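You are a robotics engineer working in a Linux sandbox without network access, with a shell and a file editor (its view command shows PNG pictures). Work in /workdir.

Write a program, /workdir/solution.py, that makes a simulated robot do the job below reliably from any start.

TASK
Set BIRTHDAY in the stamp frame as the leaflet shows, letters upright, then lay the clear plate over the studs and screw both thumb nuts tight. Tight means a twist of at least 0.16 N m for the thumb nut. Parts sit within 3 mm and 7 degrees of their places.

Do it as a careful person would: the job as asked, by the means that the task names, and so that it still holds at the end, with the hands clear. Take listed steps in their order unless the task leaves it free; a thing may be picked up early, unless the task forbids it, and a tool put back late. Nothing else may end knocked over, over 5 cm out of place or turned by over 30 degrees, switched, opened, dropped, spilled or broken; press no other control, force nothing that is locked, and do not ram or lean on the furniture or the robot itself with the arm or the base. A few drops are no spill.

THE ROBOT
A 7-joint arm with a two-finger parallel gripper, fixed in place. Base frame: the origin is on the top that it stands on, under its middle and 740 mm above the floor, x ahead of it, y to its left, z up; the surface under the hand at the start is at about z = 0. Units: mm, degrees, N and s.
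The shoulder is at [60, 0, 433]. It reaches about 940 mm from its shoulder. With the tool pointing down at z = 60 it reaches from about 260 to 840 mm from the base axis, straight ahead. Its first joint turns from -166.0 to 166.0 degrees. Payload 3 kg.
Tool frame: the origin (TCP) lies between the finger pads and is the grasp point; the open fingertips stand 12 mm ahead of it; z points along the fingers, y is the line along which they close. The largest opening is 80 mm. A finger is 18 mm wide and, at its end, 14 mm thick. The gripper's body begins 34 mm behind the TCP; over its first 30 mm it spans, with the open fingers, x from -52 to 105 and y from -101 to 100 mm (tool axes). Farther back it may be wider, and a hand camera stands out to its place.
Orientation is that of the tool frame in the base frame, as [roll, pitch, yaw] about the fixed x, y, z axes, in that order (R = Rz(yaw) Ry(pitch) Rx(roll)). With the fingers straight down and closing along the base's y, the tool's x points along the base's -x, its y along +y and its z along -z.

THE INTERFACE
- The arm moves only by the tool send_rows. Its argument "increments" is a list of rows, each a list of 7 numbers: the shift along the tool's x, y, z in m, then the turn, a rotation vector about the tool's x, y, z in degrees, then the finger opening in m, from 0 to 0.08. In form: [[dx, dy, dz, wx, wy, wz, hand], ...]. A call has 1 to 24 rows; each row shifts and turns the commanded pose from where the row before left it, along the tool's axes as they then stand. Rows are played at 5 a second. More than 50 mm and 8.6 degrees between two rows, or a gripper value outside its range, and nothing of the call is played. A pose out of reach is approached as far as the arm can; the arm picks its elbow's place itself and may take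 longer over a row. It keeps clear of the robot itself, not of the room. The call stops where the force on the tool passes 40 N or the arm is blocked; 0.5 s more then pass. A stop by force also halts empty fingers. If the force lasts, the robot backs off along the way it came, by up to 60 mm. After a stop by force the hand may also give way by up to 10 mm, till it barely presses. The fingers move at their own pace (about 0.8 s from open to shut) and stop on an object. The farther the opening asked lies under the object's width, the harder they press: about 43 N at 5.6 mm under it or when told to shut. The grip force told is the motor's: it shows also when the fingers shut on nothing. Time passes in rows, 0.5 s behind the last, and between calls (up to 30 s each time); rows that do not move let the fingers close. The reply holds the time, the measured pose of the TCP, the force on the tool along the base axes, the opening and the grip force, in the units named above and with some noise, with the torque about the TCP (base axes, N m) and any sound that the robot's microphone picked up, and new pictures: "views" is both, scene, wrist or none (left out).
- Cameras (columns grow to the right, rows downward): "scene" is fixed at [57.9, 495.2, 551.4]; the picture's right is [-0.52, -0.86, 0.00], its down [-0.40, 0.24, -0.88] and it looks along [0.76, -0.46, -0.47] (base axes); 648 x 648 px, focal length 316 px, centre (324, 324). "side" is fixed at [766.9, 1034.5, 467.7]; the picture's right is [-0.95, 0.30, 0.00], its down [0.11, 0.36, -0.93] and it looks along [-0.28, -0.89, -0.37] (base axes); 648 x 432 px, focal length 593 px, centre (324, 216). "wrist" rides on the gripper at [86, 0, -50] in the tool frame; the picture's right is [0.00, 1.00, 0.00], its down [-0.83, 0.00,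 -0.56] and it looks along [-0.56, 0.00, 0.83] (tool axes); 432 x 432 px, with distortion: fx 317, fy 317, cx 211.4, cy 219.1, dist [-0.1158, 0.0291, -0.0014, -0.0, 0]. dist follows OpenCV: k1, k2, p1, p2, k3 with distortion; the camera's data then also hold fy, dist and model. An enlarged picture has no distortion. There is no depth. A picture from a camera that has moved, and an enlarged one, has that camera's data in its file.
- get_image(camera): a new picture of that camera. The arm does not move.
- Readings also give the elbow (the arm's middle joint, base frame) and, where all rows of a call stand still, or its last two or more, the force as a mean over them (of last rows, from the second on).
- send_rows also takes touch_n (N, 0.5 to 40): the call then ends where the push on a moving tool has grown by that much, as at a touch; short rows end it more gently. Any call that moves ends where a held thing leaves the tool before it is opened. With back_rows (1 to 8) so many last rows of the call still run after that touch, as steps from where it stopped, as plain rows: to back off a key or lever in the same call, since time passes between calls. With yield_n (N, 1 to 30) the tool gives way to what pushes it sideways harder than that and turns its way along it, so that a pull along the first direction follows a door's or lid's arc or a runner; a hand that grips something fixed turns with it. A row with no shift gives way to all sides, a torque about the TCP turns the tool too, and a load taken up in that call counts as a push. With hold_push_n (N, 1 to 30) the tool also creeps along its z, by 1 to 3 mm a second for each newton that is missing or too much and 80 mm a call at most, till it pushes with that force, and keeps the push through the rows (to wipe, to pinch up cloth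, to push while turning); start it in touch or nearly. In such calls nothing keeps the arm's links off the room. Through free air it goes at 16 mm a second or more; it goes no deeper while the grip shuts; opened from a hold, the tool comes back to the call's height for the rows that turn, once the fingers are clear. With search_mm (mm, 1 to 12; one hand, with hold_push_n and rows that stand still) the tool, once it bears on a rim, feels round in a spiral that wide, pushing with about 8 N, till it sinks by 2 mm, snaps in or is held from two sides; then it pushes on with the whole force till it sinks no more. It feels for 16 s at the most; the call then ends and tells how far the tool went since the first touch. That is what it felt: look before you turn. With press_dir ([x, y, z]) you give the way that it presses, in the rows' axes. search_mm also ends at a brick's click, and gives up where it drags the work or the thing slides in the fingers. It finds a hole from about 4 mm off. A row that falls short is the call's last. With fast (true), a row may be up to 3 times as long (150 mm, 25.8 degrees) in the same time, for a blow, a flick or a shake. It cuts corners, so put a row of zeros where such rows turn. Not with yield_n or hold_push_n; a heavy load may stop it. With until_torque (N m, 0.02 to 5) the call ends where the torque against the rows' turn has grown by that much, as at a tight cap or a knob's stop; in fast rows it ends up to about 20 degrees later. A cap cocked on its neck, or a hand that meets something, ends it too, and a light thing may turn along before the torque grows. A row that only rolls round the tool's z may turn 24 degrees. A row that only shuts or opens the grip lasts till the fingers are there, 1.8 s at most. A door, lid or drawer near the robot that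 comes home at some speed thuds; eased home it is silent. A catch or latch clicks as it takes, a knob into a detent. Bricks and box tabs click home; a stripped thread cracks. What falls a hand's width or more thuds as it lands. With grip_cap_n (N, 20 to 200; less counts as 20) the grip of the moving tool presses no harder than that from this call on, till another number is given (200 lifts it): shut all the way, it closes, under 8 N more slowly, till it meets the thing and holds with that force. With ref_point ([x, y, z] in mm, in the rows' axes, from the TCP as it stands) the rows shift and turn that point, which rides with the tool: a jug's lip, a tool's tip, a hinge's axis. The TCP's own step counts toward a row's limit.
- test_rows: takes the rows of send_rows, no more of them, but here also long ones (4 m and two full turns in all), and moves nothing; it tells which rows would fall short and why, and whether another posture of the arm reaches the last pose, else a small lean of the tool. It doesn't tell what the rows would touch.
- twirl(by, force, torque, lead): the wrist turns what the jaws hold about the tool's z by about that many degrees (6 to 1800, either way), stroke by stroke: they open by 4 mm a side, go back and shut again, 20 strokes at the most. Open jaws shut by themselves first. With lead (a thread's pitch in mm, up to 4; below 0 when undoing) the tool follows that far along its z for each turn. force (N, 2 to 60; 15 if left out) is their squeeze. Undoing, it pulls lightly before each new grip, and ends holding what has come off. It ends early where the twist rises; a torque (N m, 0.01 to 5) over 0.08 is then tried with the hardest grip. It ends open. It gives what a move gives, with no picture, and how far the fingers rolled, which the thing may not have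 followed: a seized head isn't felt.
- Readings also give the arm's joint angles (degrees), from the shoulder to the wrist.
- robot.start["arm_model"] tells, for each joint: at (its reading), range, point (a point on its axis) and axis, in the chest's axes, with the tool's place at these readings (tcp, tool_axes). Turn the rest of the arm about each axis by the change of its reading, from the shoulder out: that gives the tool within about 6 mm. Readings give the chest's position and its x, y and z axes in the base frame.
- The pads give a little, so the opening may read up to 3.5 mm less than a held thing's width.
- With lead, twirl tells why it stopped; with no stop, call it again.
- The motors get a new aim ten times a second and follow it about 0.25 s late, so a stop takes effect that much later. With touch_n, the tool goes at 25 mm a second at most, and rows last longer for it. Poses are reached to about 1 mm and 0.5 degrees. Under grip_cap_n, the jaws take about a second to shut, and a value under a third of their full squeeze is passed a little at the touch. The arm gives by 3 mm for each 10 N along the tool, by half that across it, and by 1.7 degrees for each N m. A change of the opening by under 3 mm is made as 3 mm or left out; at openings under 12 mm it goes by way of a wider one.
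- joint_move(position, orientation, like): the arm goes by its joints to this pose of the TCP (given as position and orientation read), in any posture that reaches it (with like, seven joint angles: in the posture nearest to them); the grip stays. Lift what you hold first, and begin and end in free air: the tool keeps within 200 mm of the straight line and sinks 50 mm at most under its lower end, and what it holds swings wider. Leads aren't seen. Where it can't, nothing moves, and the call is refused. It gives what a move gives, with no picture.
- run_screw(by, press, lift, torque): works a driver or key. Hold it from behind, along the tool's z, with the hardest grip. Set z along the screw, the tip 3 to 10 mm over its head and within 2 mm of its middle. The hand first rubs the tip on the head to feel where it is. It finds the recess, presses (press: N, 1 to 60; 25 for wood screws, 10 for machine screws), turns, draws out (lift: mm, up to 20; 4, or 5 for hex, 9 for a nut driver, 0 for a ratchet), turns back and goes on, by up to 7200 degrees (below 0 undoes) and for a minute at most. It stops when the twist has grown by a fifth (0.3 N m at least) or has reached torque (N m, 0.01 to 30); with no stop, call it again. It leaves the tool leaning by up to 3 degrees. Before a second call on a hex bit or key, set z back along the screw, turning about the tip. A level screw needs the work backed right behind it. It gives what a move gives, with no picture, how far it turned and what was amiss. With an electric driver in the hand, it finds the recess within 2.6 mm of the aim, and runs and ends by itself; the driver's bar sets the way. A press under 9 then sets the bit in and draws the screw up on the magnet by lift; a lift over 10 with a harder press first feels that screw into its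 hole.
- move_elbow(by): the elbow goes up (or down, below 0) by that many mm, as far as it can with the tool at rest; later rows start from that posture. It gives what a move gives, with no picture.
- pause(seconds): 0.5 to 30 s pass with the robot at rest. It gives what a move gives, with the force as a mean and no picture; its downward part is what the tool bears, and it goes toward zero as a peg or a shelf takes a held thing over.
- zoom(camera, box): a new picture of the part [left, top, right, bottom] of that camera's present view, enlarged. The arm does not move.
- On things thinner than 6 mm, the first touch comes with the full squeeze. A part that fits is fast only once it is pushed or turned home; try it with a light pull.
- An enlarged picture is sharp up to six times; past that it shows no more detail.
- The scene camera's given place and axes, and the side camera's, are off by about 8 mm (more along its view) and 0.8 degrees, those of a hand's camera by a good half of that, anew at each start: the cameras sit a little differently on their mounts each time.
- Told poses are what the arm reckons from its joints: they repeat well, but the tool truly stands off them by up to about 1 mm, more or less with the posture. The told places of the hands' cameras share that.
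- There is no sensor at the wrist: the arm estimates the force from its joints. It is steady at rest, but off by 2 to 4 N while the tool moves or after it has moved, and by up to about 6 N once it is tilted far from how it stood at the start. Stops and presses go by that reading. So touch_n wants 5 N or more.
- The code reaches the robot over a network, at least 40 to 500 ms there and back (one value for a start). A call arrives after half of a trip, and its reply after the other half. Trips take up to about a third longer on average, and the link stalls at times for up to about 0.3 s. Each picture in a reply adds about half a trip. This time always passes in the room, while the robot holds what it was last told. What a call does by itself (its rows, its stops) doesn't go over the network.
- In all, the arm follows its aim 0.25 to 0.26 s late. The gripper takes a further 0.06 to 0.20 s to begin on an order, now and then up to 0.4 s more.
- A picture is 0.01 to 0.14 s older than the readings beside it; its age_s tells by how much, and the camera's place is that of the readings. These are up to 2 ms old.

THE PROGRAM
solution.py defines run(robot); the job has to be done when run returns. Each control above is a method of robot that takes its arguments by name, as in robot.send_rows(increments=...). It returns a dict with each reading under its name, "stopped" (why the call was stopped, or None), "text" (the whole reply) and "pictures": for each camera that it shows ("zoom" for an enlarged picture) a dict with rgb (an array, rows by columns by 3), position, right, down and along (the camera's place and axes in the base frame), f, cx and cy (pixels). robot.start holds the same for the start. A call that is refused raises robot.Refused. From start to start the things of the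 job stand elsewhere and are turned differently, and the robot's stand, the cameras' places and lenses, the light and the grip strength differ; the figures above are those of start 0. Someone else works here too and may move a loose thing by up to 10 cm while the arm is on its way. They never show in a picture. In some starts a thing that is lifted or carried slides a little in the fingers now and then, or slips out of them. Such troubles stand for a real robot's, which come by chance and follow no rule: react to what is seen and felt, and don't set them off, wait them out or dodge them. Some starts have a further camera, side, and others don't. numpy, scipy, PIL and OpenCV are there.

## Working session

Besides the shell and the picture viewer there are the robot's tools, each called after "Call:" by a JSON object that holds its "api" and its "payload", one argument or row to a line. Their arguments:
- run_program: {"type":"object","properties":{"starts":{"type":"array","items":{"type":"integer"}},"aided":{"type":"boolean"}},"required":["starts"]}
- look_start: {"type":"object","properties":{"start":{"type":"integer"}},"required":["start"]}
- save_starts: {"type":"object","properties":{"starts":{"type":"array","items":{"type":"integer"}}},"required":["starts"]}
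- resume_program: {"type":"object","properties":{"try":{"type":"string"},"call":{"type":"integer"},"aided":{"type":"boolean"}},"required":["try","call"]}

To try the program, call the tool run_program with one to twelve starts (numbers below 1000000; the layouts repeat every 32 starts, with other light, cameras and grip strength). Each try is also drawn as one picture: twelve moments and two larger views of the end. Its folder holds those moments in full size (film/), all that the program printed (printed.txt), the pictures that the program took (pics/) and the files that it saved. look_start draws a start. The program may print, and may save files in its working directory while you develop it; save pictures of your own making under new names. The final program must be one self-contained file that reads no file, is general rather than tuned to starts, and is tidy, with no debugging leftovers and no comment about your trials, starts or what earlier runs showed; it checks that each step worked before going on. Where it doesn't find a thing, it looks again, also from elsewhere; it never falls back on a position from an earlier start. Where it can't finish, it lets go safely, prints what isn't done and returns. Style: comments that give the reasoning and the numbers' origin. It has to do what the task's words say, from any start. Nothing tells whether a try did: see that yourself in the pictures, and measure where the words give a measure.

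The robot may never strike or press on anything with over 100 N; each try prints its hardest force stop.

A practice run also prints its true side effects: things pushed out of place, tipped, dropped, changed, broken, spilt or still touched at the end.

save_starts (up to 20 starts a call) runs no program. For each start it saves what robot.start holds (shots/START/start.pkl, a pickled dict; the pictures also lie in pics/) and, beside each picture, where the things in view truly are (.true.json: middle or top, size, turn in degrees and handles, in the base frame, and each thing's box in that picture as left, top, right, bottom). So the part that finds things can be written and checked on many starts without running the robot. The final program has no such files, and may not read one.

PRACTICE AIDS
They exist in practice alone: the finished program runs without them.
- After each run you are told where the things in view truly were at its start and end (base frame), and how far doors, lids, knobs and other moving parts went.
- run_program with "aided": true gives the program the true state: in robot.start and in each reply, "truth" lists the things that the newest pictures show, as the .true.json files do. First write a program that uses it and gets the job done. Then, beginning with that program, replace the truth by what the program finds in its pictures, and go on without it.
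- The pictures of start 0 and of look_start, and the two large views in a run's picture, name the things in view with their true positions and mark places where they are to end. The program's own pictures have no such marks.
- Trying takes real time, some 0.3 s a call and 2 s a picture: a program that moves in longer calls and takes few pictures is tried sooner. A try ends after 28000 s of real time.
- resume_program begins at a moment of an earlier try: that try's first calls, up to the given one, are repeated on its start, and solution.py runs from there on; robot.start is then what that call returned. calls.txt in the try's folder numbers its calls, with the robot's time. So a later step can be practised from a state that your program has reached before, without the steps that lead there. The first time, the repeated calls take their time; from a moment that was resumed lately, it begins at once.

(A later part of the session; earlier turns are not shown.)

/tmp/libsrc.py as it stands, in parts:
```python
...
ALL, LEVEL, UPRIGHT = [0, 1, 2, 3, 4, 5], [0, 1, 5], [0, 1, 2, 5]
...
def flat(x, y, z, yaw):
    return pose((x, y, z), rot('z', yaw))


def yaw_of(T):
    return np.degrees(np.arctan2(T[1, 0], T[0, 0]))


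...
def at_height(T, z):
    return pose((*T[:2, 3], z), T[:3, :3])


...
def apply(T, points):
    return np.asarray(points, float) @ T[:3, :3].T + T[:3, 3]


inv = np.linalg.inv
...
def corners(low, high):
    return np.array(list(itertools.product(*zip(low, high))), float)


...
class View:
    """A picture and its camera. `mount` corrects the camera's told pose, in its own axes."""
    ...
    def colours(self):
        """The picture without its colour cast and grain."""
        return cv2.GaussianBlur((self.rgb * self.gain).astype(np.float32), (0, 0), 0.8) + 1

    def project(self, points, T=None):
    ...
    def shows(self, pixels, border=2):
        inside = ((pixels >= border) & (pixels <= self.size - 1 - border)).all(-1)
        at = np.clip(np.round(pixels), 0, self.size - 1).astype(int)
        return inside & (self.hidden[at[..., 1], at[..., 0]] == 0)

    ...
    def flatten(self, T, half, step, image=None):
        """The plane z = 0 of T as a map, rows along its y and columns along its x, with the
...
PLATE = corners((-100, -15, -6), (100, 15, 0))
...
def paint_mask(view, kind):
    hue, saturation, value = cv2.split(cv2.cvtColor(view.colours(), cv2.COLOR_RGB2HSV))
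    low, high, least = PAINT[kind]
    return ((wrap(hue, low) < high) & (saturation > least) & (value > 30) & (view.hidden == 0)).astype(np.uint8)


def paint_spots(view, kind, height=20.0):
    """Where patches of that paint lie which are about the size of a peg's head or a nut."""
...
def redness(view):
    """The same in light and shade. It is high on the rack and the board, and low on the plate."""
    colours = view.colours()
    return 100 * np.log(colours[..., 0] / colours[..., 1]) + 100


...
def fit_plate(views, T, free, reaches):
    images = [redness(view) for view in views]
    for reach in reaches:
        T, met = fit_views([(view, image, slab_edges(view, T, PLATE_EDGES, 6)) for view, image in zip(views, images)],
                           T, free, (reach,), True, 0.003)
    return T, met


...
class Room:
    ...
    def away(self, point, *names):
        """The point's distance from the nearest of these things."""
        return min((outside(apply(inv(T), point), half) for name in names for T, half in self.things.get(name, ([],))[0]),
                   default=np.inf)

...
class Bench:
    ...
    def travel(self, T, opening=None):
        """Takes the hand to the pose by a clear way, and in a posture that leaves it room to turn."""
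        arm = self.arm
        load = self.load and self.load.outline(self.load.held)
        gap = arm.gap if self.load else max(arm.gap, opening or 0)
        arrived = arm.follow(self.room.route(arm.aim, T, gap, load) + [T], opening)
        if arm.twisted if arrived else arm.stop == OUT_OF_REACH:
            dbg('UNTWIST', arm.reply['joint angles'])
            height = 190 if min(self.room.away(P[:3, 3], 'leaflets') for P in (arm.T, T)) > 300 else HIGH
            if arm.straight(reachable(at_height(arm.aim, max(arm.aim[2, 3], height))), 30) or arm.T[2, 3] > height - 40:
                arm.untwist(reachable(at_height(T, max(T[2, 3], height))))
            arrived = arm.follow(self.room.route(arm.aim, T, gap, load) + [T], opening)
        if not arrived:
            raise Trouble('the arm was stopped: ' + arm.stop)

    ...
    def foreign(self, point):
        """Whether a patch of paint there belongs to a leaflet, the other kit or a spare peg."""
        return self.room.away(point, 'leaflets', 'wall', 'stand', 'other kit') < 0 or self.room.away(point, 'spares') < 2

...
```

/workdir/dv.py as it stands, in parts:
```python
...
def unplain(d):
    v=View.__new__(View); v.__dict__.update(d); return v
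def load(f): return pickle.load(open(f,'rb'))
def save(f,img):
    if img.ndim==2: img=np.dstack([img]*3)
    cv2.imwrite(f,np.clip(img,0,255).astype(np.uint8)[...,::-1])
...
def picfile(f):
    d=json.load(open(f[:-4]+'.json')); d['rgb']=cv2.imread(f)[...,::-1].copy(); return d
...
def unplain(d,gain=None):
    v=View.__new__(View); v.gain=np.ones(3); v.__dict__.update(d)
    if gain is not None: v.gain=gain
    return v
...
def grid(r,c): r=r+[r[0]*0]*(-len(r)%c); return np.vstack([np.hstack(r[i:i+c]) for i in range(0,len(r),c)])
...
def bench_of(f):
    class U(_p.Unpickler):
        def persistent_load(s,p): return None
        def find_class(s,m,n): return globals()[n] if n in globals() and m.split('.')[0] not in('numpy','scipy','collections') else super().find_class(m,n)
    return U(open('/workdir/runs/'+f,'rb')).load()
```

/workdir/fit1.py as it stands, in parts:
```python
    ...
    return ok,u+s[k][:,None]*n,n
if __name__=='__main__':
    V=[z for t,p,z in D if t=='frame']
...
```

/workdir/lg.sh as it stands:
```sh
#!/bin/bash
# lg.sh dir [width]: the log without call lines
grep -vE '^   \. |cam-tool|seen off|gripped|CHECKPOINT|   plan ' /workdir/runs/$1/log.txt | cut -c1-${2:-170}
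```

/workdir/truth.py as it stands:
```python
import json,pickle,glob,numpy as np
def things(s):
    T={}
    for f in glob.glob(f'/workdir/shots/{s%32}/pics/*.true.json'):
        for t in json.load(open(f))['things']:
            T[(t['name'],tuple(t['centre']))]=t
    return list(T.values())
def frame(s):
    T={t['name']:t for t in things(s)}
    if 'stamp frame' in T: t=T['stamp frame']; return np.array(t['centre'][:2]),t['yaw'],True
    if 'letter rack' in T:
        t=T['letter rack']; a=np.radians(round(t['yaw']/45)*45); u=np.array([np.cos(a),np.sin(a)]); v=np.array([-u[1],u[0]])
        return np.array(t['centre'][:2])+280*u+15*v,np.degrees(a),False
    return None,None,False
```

```bash
cd /workdir && grep -H "CHECKPOINT" runs/036_start*/log.txt | sed 's/runs.036_start//; s/.log.txt:CHECKPOINT//' | tr '\n' ';' && cat > /tmp/pl2.py <<'E'
from dv import *
R={f[14:-4]:(t,L) for f,t,L,T in load('/tmp/pl1.pkl')}
def plan_img(b,polys,c=(-110,60),S=1.15,W=600,H=330):
    im=np.full((H,W,3),255,np.uint8); F=inv(at_height(b.home,0))
    def px(p): q=apply(F,p)[:,:2]; return np.int32(((q-c)*(S,-S)+(W/2,H/2))*8)
    for n,(boxes,_) in b.room.things.items():
        if n in('table','wall','plate'): continue
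        for T,h in boxes:
            P=apply(T,corners(-h,h))
            if n=='leaflets': continue
            cv2.polylines(im,[cv2.convexHull(px(P))],True,(0,0,0),1,cv2.LINE_AA,3)
    for P,col in polys: cv2.polylines(im,[cv2.convexHull(px(P))],True,col,1,cv2.LINE_AA,3)
    return im
if __name__=='__main__':
    ims=[]
    for k in '28/plate606 30/plate491 16/plate1459 21/plate1304 0/plate1377 26/plate2842 1/plate1871 1/plate1937 12/plate1193 25/plate298 11/plate725 21/plate301'.split():
        s=k.split('/')[0]; ck=sorted(glob.glob('runs/036_start%s/ck*.pkl'%s),key=lambda f:int(f.split('ck')[1][:-4]))[-1]
        b=bench_of(ck[5:]); im=plan_img(b,[(apply(R[k][1],PLATE),(255,0,0))]); cv2.putText(im,k,(5,15),0,0.5,(0,0,255)); ims.append(im)
    save('pics/pl2.png',grid(ims,3))
E
PYTHONPATH=/workdir:$PYTHONPATH python /tmp/pl2.py
```

```text
0 89 surveyed;0 980 failed;0 1489 failed;1 87 surveyed;1 1728 failed;1 2495 failed;11 95 surveyed;11 1949 failed;12 75 surveyed;12 2524 failed;16 75 surveyed;16 1572 failed;21 98 surveyed;21 1416 failed;25 78 surveyed;25 1577 failed;26 81 surveyed;26 2742 failed;26 2810 failed;26 3499 failed;28 77 surveyed;28 744 failed;30 75 surveyed;30 603 failed;31 74 surveyed;31 666 failed;4 82 surveyed;4 1363 failed;
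```

View /workdir/pics/pl2.png

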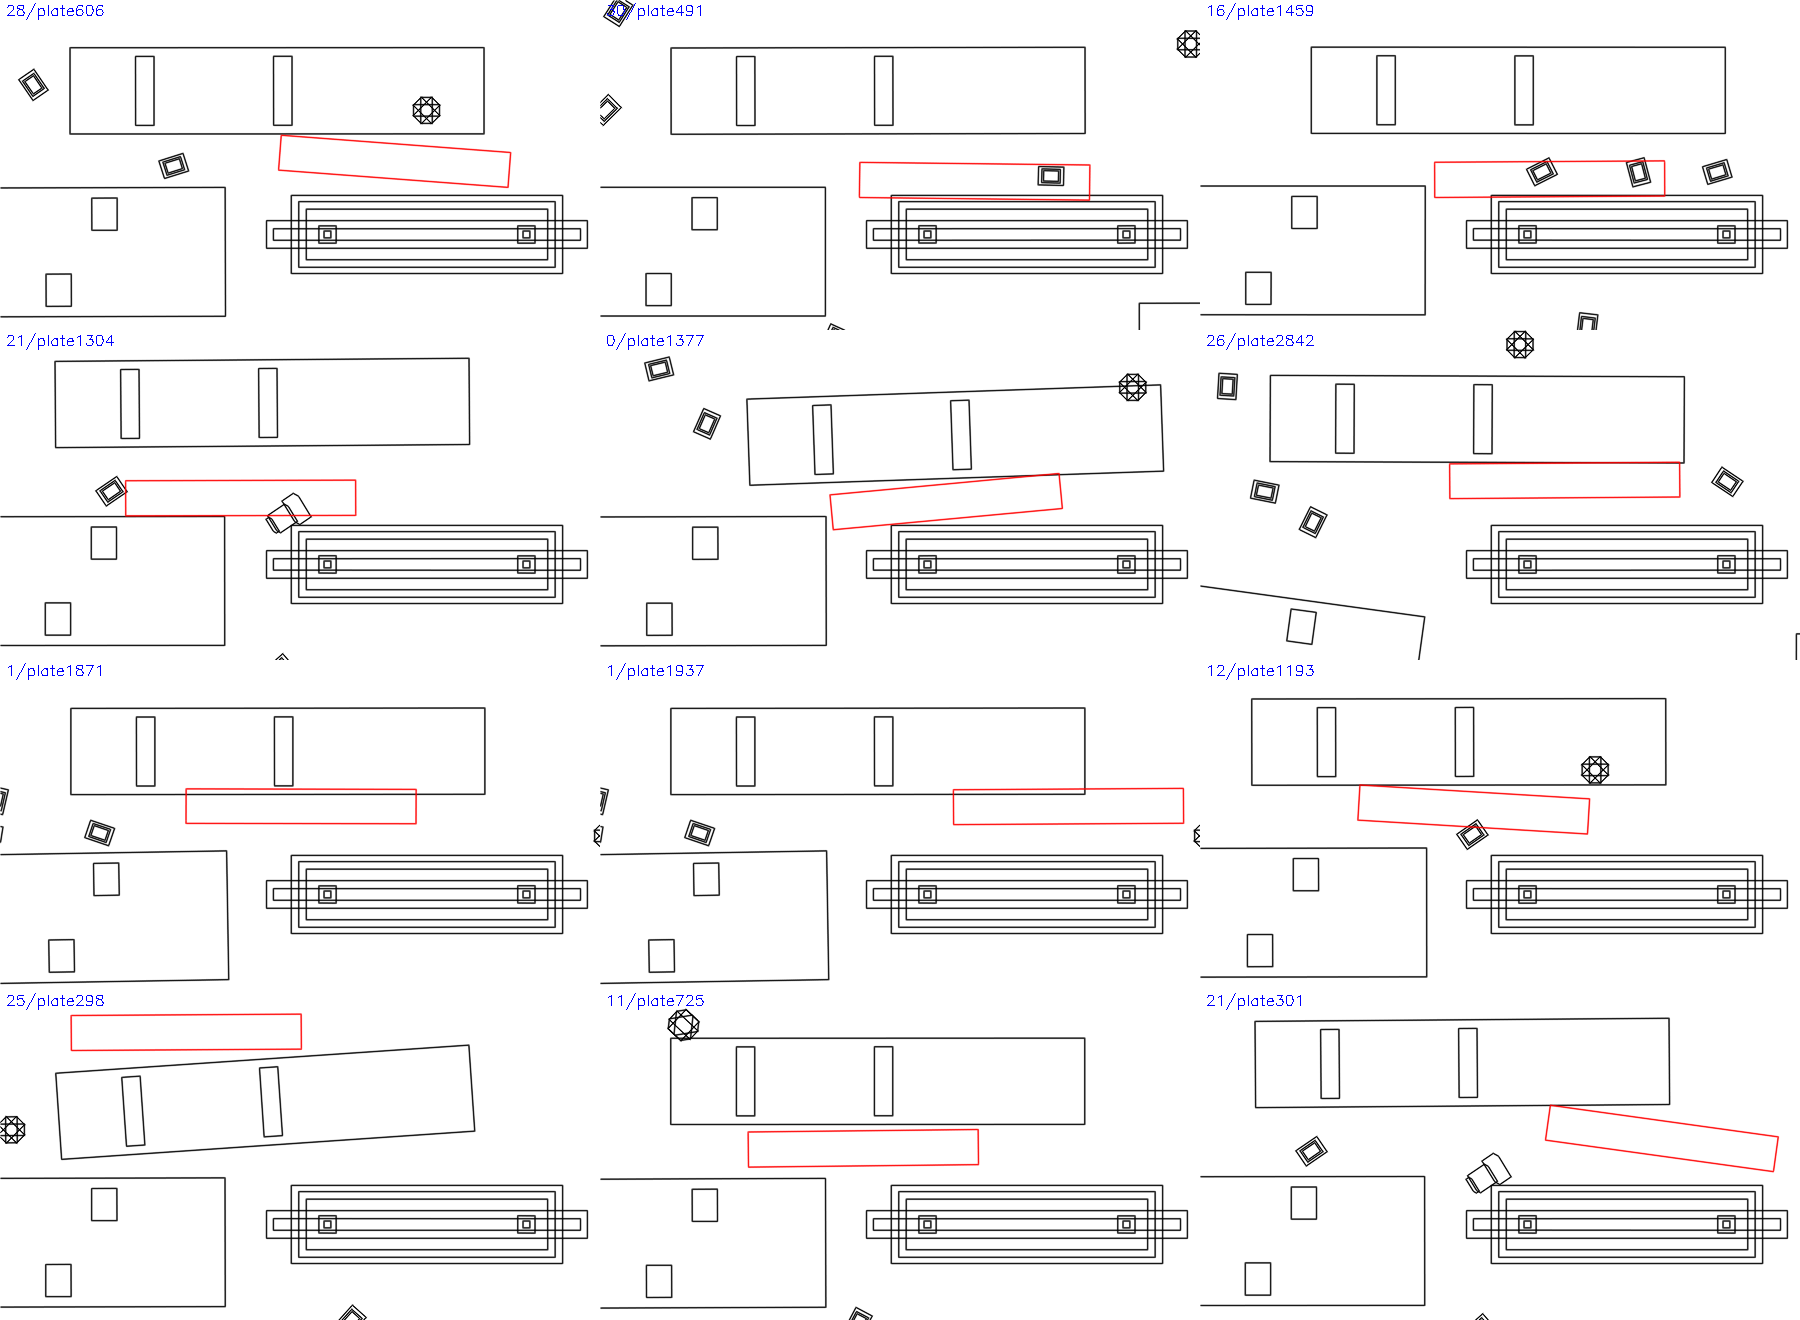

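```bash
cd /workdir && cat > /tmp/pl3.py <<'E'
from dv import *
R={f[14:-4]:(f,t,L) for f,t,L,T in load('/tmp/pl1.pkl')}
ims=[]
for k in '0/plate89 4/plate82 21/plate982'.split():
    f,t,L=R[k]; views=[unplain(v) for v in load(f)[0]]
    T0=flat(*L[:2,3],t[0][2]+3,yaw_of(L))
    for v in views:
        T,met=fit_plate([v],T0,UPRIGHT,(4,2,1)); T2,met2=fit_plate([v],T0,LEVEL,(3,1.5,.8))
        print(k,(inv(T0)@T)[:3,3],round(met,2),(inv(T0)@T2)[:3,3],round(met2,2))
        im=v.flatten(T0,(125,32),0.3)[0]; r=v.flatten(T0,(125,32),0.3,redness(v))[0]
        r=np.dstack([np.clip((r-90)*5,0,255)]*3).astype(np.uint8)
        for a in(im,r):
            for x in(-1,1):
                for y in(-1,1): cv2.circle(a,(int((125+100*x)/.3),int((32+15*y)/.3)),2,(255,0,0),-1)
        ims+= [im,r]
save('pics/pl3.png',cv2.resize(grid(ims,2),None,fx=.85,fy=.85))
E
PYTHONPATH=/workdir:$PYTHONPATH python /tmp/pl3.py
```

```text
0/plate89 [ 0.41 -0.28 -1.33] 0.64 [-0.24  0.31  0.  ] 0.61
0/plate89 [ 0.39  1.08 -0.97] 0.85 [0.26 0.39 0.  ] 0.64
0/plate89 [-0.3   0.36 -0.51] 0.89 [-0.15  0.7   0.  ] 0.75
4/plate82 [ 0.74  1.36 -1.84] 0.83 [0.08 1.2  0.  ] 0.68
4/plate82 [-0.59  0.13 -0.19] 0.95 [-0.58  0.02  0.  ] 0.96
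4/plate82 [ 1.06 -0.36 -0.29] 0.62 [ 1.03 -0.29  0.  ] 0.61
21/plate982 [ 1.61 -3.12 -2.57] 0.76 [ 0.1  -1.72  0.  ] 0.58
21/plate982 [1.17 1.05 0.27] 0.56 [1.2  1.15 0.  ] 0.57
21/plate982 [-0.59 -1.34 -0.18] 0.72 [-0.59 -0.61  0.  ] 0.68
```

View /workdir/pics/pl3.png

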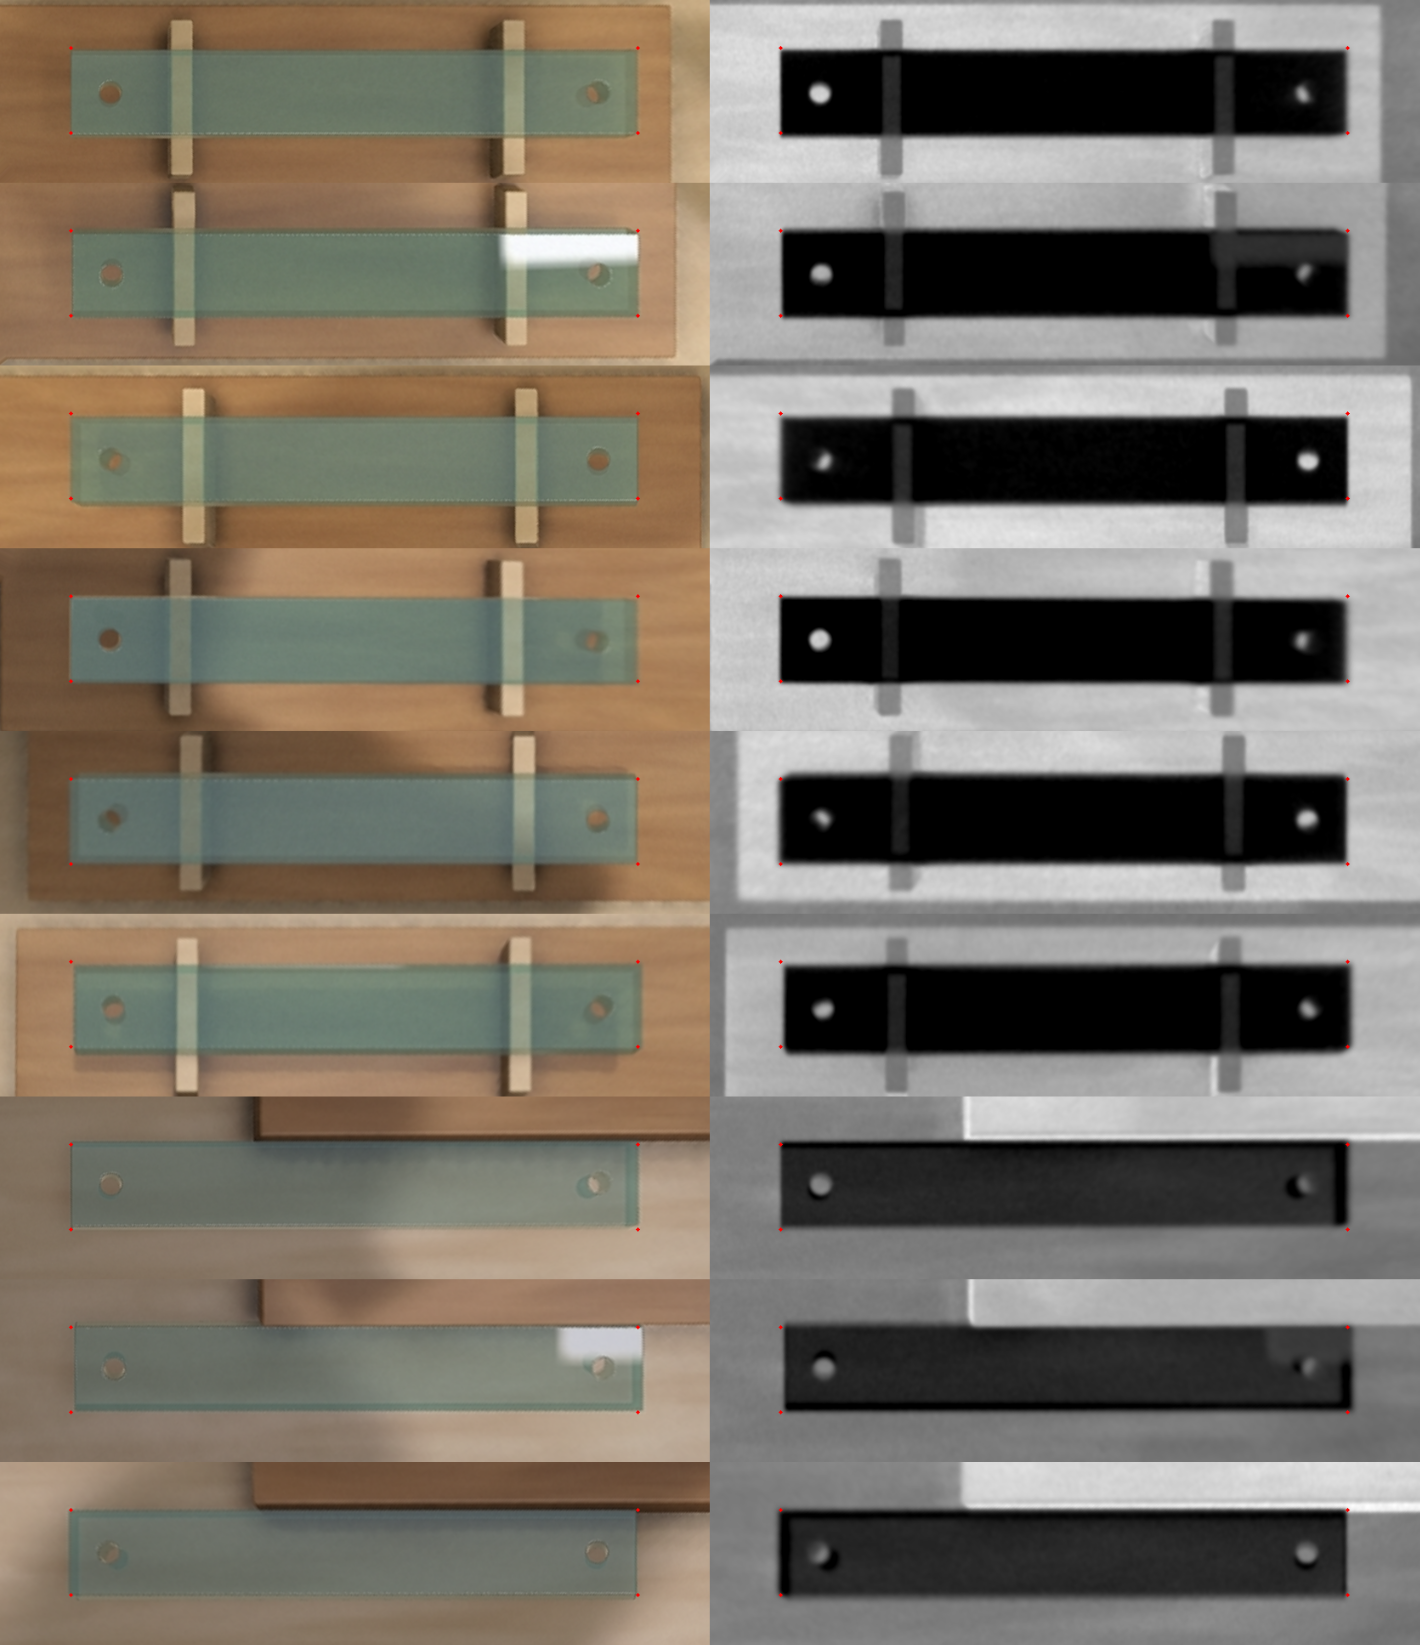

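```bash
cd /workdir && cat src/x_stress.py && ./lg.sh 036_start26 150 | awk '/FORCED DROP peg D/{f=1} f' | cut -c1-150 | grep -v "^leads" | head -24; echo ...; ./lg.sh 036_start0 150 | awk '/526.9 262.9/{f=1} f' | grep -v "^leads" | head -22; echo ...; ./lg.sh 036_start1 150 | awk '/FORCED DROP first/{f=1} f' | grep -v "^leads" | head -8
```

```text
# dev only: lets parts fall on their way, as the real slips do
import random as _random
_run=run
_travel=Bench.travel
_drops=collections.Counter()
def _dropping(self,T,opening=None):
    arm=self.arm; part=self.load
    if part is not None and part is not self.frame and getattr(part,'fresh',False):
        part.fresh=False
        if _drops[part.name]<1 and sum(_drops.values())<5 and _random.random()<(0.7 if part is self.plate else 0.45):
            _drops[part.name]+=1
            route=self.room.route(arm.aim,T,arm.gap,part.outline(part.held))+[T]
            k=min(len(route),_random.choice([3,4,5,6,8,11,30]))
            arm.play(route[:k])
            n=min(len(route)-k,3)
            if n: arm.play(route[k:k+n],part.grip.width+12)
            else: arm.grip(part.grip.width+12)
            arm.grip(0)
            dbg('FORCED DROP',part.name,arm.T[:3,3],k,len(route))
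            raise Trouble('forced drop')
    return _travel(self,T,opening)
Bench.travel=_dropping
_pick=pick
def pick(bench,part,move):
    _pick(bench,part,move); part.fresh=True
def run(robot):
    _random.seed(int(robot.start['pictures']['wrist']['rgb'].sum()))
    _dev(robot,_run)
FORCED DROP peg D [323.2 512.3  83.6]
   fits peg D [(0.63, 14), (0.56, 165), (0.9, 1), (0.66, 179), (0.56, 85), (0.45, 76), (0.41, 106), (0.5, 78)]
   fits peg D [(0.56, 163), (0.68, 15), (0.94, 0), (0.66, 176), (0.55, 97), (0.55, 75), (0.45, 44), (0.52, 144)]
   fits peg D [(0.55, 105), (0.5, 74), (0.93, 0), (0.55, 172), (0.52, 172), (0.93, 0), (0.5, 73), (0.49, 105)]
   fits peg D [(0.67, 15), (0.57, 166), (0.53, 103), (0.53, 77), (0.6, 172), (0.92, 0), (0.49, 45), (0.54, 137)]
   fits peg D [(0.63, 176), (0.5, 30), (0.5, 149), (0.86, 4), (0.49, 135), (0.54, 39), (0.49, 84), (0.52, 92)]
   fits peg D [(0.54, 167), (0.63, 16), (0.9, 1), (0.58, 176), (0.43, 76), (0.53, 95), (0.47, 102), (0.49, 77)]
   fits peg D [(0.94, 0), (0.56, 175), (0.63, 15), (0.56, 161), (0.55, 105), (0.5, 77), (0.94, 0), (0.68, 178)]
   fits peg D [(0.95, 1), (0.57, 169), (0.47, 157), (0.53, 25), (0.54, 91), (0.48, 80), (0.54, 170), (0.95, 1)]
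   fits peg D [(0.62, 12), (0.5, 165), (0.9, 1), (0.66, 179), (0.45, 76), (0.54, 95), (0.44, 103), (0.51, 77)]
TROUBLE the peg D is not to be seen
   fits peg D [(0.58, 165), (0.99, 0), (0.61, 179), (0.9, 1), (0.58, 85), (0.41, 76), (0.42, 103), (0.5, 77)]
   fits peg D [(0.62, 176), (0.81, 5), (0.53, 29), (0.54, 148), (0.5, 139), (0.52, 37), (0.59, 29), (0.46, 148)]
   fits peg D [(0.63, 15), (0.56, 162), (0.94, 0), (0.61, 175), (0.6, 98), (0.56, 75), (0.46, 44), (0.46, 145)]
   fits peg D [(0.57, 105), (0.56, 74), (0.58, 170), (0.93, 0), (0.93, 0), (0.58, 170), (0.57, 73), (0.59, 106)]
   fits peg D [(0.53, 165), (0.61, 14), (0.92, 0), (0.59, 172), (0.52, 93), (0.62, 75), (0.43, 44), (0.49, 145)]
   fits peg D [(0.63, 174), (0.56, 29), (0.5, 147), (0.79, 6), (0.53, 136), (0.56, 38), (0.49, 29), (0.55, 151)]
   fits peg D [(0.93, 2), (0.58, 165), (0.89, 1), (0.66, 180), (0.48, 92), (0.53, 85), (0.47, 114), (0.53, 76)]
   fits peg D [(0.65, 176), (0.92, 0), (0.75, 12), (0.56, 161), (0.56, 75), (0.49, 105), (0.92, 0), (0.65, 176)]
   fits peg D [(0.91, 1), (0.56, 169), (0.55, 24), (0.48, 156), (0.53, 75), (0.57, 93), (0.47, 81), (0.57, 92)]
   fits peg D [(0.64, 14), (0.58, 165), (0.89, 1), (0.66, 179), (0.52, 87), (0.47, 73), (0.5, 103), (0.54, 77)]
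TROUBLE the peg D is not to be seen
   fits peg D [(0.51, 163), (0.94, 2), (0.89, 1), (0.65, 179), (0.45, 73), (0.59, 86), (0.45, 103), (0.52, 79)]
   fits peg D [(0.66, 175), (0.78, 5), (0.59, 29), (0.55, 148), (0.52, 38), (0.47, 140), (0.38, 88), (0.53, 92)]
...
FORCED DROP peg H [526.9 262.9  84.4]
   fits peg H [(0.66, 98), (0.84, 84), (0.44, 104), (0.48, 75), (0.48, 106), (0.4, 78), (0.65, 98), (0.84, 84)]
found peg H [484.14 223.11  10.42] 177 84
MOVE peg H stage cost 0.5 width 16  tool in part [ 0.    7.88 -4.61] lean 3 0 start 0.1 end 0.0 place 0.0 cpu 54
TROUBLE the arm was stopped: stopped in row 14: the held thing left the tool; the commanded pose is now the measured one
TROUBLE the peg H is not to be seen
TROUBLE the peg H is not to be seen
TROUBLE the peg H is not to be seen
TROUBLE the peg H is not to be seen
TROUBLE the peg H is not to be seen
TROUBLE the peg H is not to be seen
TROUBLE the peg H is not to be seen
FAILED peg H the peg H is not to be seen
MOVE first nut final cost 0.0 width 23  tool in part [0. 0. 1.] lean 0 0 start 0.0 end 0.0 place 0.0 cpu 79
FORCED DROP first nut [621.6 157.9  84.2]
found first nut [687.07 120.38  15.  ] 0 0
MOVE first nut final cost 1.2 width 23  tool in part [0. 0. 1.] lean 0 0 start 1.2 end 0.0 place 0.0 cpu 85
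RECOVERED first nut 24
   held first nut across -0.25 y 0.09 ray -0.60 pivot -0.1 met 1.00 
MOVE plate stage cost 1.4 width 30  tool in part [-35.   0.   7.] lean 4 0 start 0.1 end 0.5 place 0.0 cpu 90
   held plate across -0.37 y 0.03 ray 0.71 pivot 0.2 met 0.91 
   leaning plate [351.56 460.88   3.11] 57.691376587607344 tilt 4.1 met 0.80 3
...
FORCED DROP first nut [549.1  58.6  83.6]
   fits first nut [(0.99, 1), (0.75, 178), (0.99, 0), (0.99, 0), (0.74, 178), (0.98, 0), (0.99, 1), (0.99, 1)]
   fits peg R [(0.54, 94), (0.58, 78), (0.56, 79), (0.65, 94), (0.6, 134), (0.57, 46), (0.58, 131), (0.6, 45)]
   fits first nut [(0.99, 0), (0.99, 0), (0.73, 180), (0.99, 0), (0.74, 180), (0.99, 0), (0.99, 0), (0.74, 180)]
   fits peg R [(0.61, 93), (0.64, 86), (0.58, 44), (0.54, 134), (0.61, 43), (0.61, 133), (0.5, 97), (0.55, 83)]
   fits first nut [(0.98, 0), (0.98, 0), (0.98, 0), (0.98, 0), (0.99, 0), (0.76, 177), (0.74, 176), (0.76, 177)]
   fits peg R [(0.61, 94), (0.61, 80), (0.6, 131), (0.62, 41), (0.63, 83), (0.59, 93), (0.6, 86), (0.57, 95)]
   fits first nut [(0.99, 0), (0.74, 180), (0.99, 0), (0.99, 0), (0.99, 0), (0.99, 0), (0.76, 179), (0.77, 180)]
```

```bash
cd /workdir && ./lg.sh 036_start0 600 | awk '/526.9 262.9/{f=1} f' | grep "^leads" | head -2; grep -n "held thing left" runs/036_start0/log.txt | cut -c1-160; awk '/held thing left/{f=1} f' runs/036_start0/log.txt | cut -c1-110 | head -24; grep -o "^[0-9]* \|teal letter[^;]*" runs/036_start0/truth.txt | tr -d '\n' | sed 's/\([0-9]*\) teal letter peg/\n\1/g' | awk '{k=$2$3$4; if(k!=p) print substr($0,1,50); p=k}' | head -20
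```

```text
leads [('B', 1, [264, -11]), ('R', 4, [-106, 184]), ('nut', 4, [-102, 179]), ('B', 3, [-396, 193]), ('I', 4, [-228, -153]), ('R', 3, [-179, -134]), ('T', 3, [-325, 176]), ('D', 3, [-302, -179]), ('A', 4, [-281, 128]), ('Y', 3, [-436, -98]), ('nut', 3, [-174, -134]), ('B', 1, [-423, -97]), ('R', 2, [95, 155]), ('nut', 2, [93, 153])]
leads [('I', 4, [-231, -153]), ('R', 4, [-179, -135]), ('nut', 3, [-174, -131]), ('D', 3, [-305, -179]), ('Y', 1, [-433, -101]), ('B', 1, [-395, 189]), ('T', 3, [-322, 172]), ('A', 2, [-279, 123]), ('R', 2, [-109, 189]), ('nut', 2, [84, 148]), ('nut', 2, [-108, 188]), ('B', 1, [258, -25]), ('R', 1, [317, -24]), ('R', 1, [91, 155]), ('T', 1, [373, -26]), ('nut', 1, [318, -25])]
315:   . 260 send_ 24  t435.0 p[411.3, 311.2, 67.6] o[-179.0, -0.1, -168.1] F[1.0, 0.2, 0.3] Mz0.07 g0.0/31.2 q[44, 35, -1, 137, 1, 8, 28] stopped in row 14: th
316:TROUBLE the arm was stopped: stopped in row 14: the held thing left the tool; the commanded pose is now the measured one
   . 260 send_ 24  t435.0 p[411.3, 311.2, 67.6] o[-179.0, -0.1, -168.1] F[1.0, 0.2, 0.3] Mz0.07 g0.0/31.2 q[44
TROUBLE the arm was stopped: stopped in row 14: the held thing left the tool; the commanded pose is now the me
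   . 261 send_ 1  t436.0 p[411.6, 311.4, 67.6] o[-179.0, -0.1, -168.1] F[0.7, 0.6, 0.3] Mz0.06 g5.9/0.0 q[44, 
   . 262 send_ 3  t437.2 p[411.4, 311.0, 100.4] o[-179.0, -0.1, -168.1] F[0.5, 0.9, -2.5] Mz0.01 g5.9/0.0 q[44
   . 263 send_ 6  t439.0 p[373.7, 278.3, 232.5] o[-179.9, 0.0, -138.6] F[2.9, 0.8, -2.7] Mz-0.02 g5.9/0.1 q[37
   . 264 pause 0 {'seconds': 0.5} t440.1 p[373.7, 278.3, 232.4] o[-179.9, -0.1, -138.6] F[2.8, 0.8, -2.7] Mz-0
   . 265 get_image
   . 266 send_ 13  t443.5 p[805.1, 266.0, 176.9] o[-179.9, 10.1, -160.4] F[0.9, 1.8, -1.3] Mz-0.04 g5.9/0.0 q[
   . 267 pause 0 {'seconds': 0.5} t444.6 p[804.9, 266.1, 177.1] o[-179.9, 10.1, -160.4] F[0.7, 1.4, -1.7] Mz-0
   . 268 get_image
   . 269 zoom
   . 270 send_ 3  t446.4 p[828.1, 274.2, 135.2] o[179.8, 19.8, -160.5] F[1.7, -0.2, 0.3] Mz0.04 g5.9/0.1 q[20,
   . 271 pause 0 {'seconds': 0.5} t447.5 p[828.3, 274.2, 135.1] o[179.8, 19.8, -160.5] F[1.3, -0.5, -0.1] Mz0.
   . 272 zoom
   . 273 send_ 15  t451.5 p[817.2, 280.4, 135.0] o[-160.1, 0.0, -70.3] F[2.8, -0.4, 0.1] Mz-0.06 g5.9/0.1 q[10
   . 274 pause 0 {'seconds': 0.5} t452.6 p[817.2, 280.1, 134.8] o[-160.1, 0.0, -70.3] F[2.9, -0.4, -0.3] Mz-0.
   . 275 zoom
   . 276 send_ 15  t456.6 p[820.8, 270.6, 135.3] o[177.3, 19.8, -168.7] F[0.9, 0.6, -1.5] Mz-0.03 g5.9/0.0 q[2
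   . 277 send_ 14  t460.0 p[823.5, 262.6, 134.9] o[159.8, 0.0, 109.7] F[2.8, 0.9, 0.2] Mz-0.09 g5.9/0.1 q[31, 
   . 278 pause 0 {'seconds': 0.5} t461.1 p[823.4, 262.7, 134.8] o[159.8, 0.1, 109.8] F[2.7, 0.9, 0.2] Mz-0.09 
   . 279 zoom
   . 280 send_ 21  t466.5 p[817.8, 267.1, 135.6] o[-165.1, 13.2, -110.7] F[0.9, -0.7, -0.6] Mz-0.04 g5.9/0.1 q
   . 281 send_ 20  t471.1 p[812.0, 270.0, 135.5] o[-176.2, -19.7, 8.9] F[2.4, 1.2, -0.3] Mz-0.04 g5.9/0.1 q[0,
   . 282 pause 0 {'seconds': 0.5} t472.3 p[811.8, 270.1, 135.1] o[-176.2, -19.6, 8.9] F[2.3, 1.2, -0.4] Mz-0.0
1 [847.0, 283.0, 17.0] 136.0 
095 [844.0, 281.0, 17.0] 120.0 
196 [844.0, 280.0, 32.0] 120.0 
197 [601.0, 376.0, 90.0] -177.0 
998 [600.0, 377.0, 90.0] -177.0 
999 [401.0, 458.0, 61.0] -120.0 
1100 [401.0, 458.0, 25.0] -120.0 
1101 [402.0, 459.0, 17.0] -120.0 
1102 [402.0, 458.0, 17.0] -120.0 
0114 [402.0, 458.0, 31.0] -120.0 
0115 [550.0, 235.0, 65.0] -119.0 
0116 [540.0, 232.0, 65.0] -119.0 
0117 [512.0, 223.0, 8.0] 12.0 
84140 [515.0, 224.0, 8.0] 35.0 
84141 [515.0, 223.0, 22.0] 35.0 
84142 [352.0, 370.0, 52.0] 33.0 
83143 [352.0, 370.0, 15.0] 33.0 
83144 [352.0, 370.0, 8.0] 33.0 
84169 [352.0, 369.0, 8.0] 23.0 
84170 [352.0, 369.0, 22.0] 23.0 
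```

```bash
cd /workdir && ls runs/036_start0/pics | awk -F_ '$1>=262 && $1<=330' | grep png | tr '\n' ' '; cat > /tmp/h1.py <<'E'
from dv import *
b=bench_of('036_start0/ck980.pkl')
p=np.array([464,283,20.])
print('foreign',b.foreign(p),[(n,round(b.room.away(p,n))) for n in b.room.things if b.room.away(p,n)<60], b.arm.gain)
ims=[]
for f in sorted(glob.glob('runs/036_start0/pics/*wrist.png')):
    n=int(f.split('/')[-1].split('_')[0])
    if not 262<=n<=330: continue
    v=View(picfile(f),b.arm.mount); v.gain=b.arm.gain; px=v.project(p)
    if not v.shows(px,10): continue
    x,y=px.astype(int); hsv=cv2.cvtColor(v.colours(),cv2.COLOR_RGB2HSV)
    print(n,px,[q for q,_ in paint_spots(v,'H')],np.median(hsv[y-4:y+5,x-4:x+5].reshape(-1,3),0))
    c=cv2.getRectSubPix(v.rgb,(120,120),(float(x),float(y))); m=cv2.getRectSubPix(paint_mask(v,'H')*255,(120,120),(float(x),float(y)))
    ims+=[cv2.resize(c,None,fx=2.5,fy=2.5),cv2.resize(np.dstack([m]*3),None,fx=2.5,fy=2.5)]
save('pics/h1.png',grid(ims[:12],4))
E
PYTHONPATH=/workdir:$PYTHONPATH python /tmp/h1.py
```

```text
274_wrist.png 275_zoom.png 278_zoom.png 281_zoom.png 287_zoom.png 290_zoom.png 304_wrist.png 307_wrist.png 308_zoom.png 312_zoom.png 315_zoom.png 319_zoom.png 324_zoom.png 329_wrist.png foreign False [('table', 20), ('peg R', 14)] [1.   1.   0.99]
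274 [269.82 131.26] [array([485.26, 236.93,  20.  ])] [ 34.61   0.38 137.79]
304 [153.13 196.82] [] [ 27.62   0.6  102.53]
329 [247.51 328.77] [] [32.63  0.2  37.71]
```

```bash
cd /workdir && cat > tr.py <<'E'
import sys,re
d,name=sys.argv[1:3]; a=int(sys.argv[3]) if len(sys.argv)>3 else 0; b=int(sys.argv[4]) if len(sys.argv)>4 else 10**9
p=None
for l in open('runs/%s/truth.txt'%d):
    n=int(l.split()[0]); m=re.findall(name+r'[^;\[]* (\[[^;\n]*)',l)
    if m and m!=p and a<=n<=b: print(n,*m)
    if m: p=m
E
python tr.py 036_start0 teal 235 1500 | head; sed -i 's/<=n<=330/<=n<=400/; s/262<=/330<=/' /tmp/h1.py; PYTHONPATH=/workdir:$PYTHONPATH python /tmp/h1.py
```

```text
259 [484.0, 228.0, 25.0] 177.0 80
260 [464.0, 283.0, 17.0] -125.0 180
foreign False [('table', 20), ('peg R', 14)] [1.   1.   0.99]
333 [203.34 198.54] [] [ 16.22   0.51 114.5 ]
344 [390.57  90.25] [array([ 645.82, -113.77,   20.  ]), array([774.74,   2.29,  20.  ])] [ 26.8    0.54 154.56]
351 [188.57 118.01] [] [  8.29   0.48 131.86]
355 [ 63.19 182.05] [] [ 27.71   0.53 130.93]
359 [118.36 143.92] [] [ 18.96   0.5  136.35]
362 [303.48  76.05] [] [ 15.08   0.49 134.51]
366 [375.28 212.32] [] [ 27.11   0.56 122.6 ]
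369 [260.4  304.32] [] [ 28.8    0.55 112.66]
372 [255.95 394.33] [] [ 58.57   0.08 115.38]
375 [231.37 227.7 ] [array([451.95, 293.74,  20.  ]), array([829.73, -63.29,  20.  ])] [ 26.77   0.6  129.13]
400 [285.52 297.87] [] [ 29.42   0.56 134.69]
```

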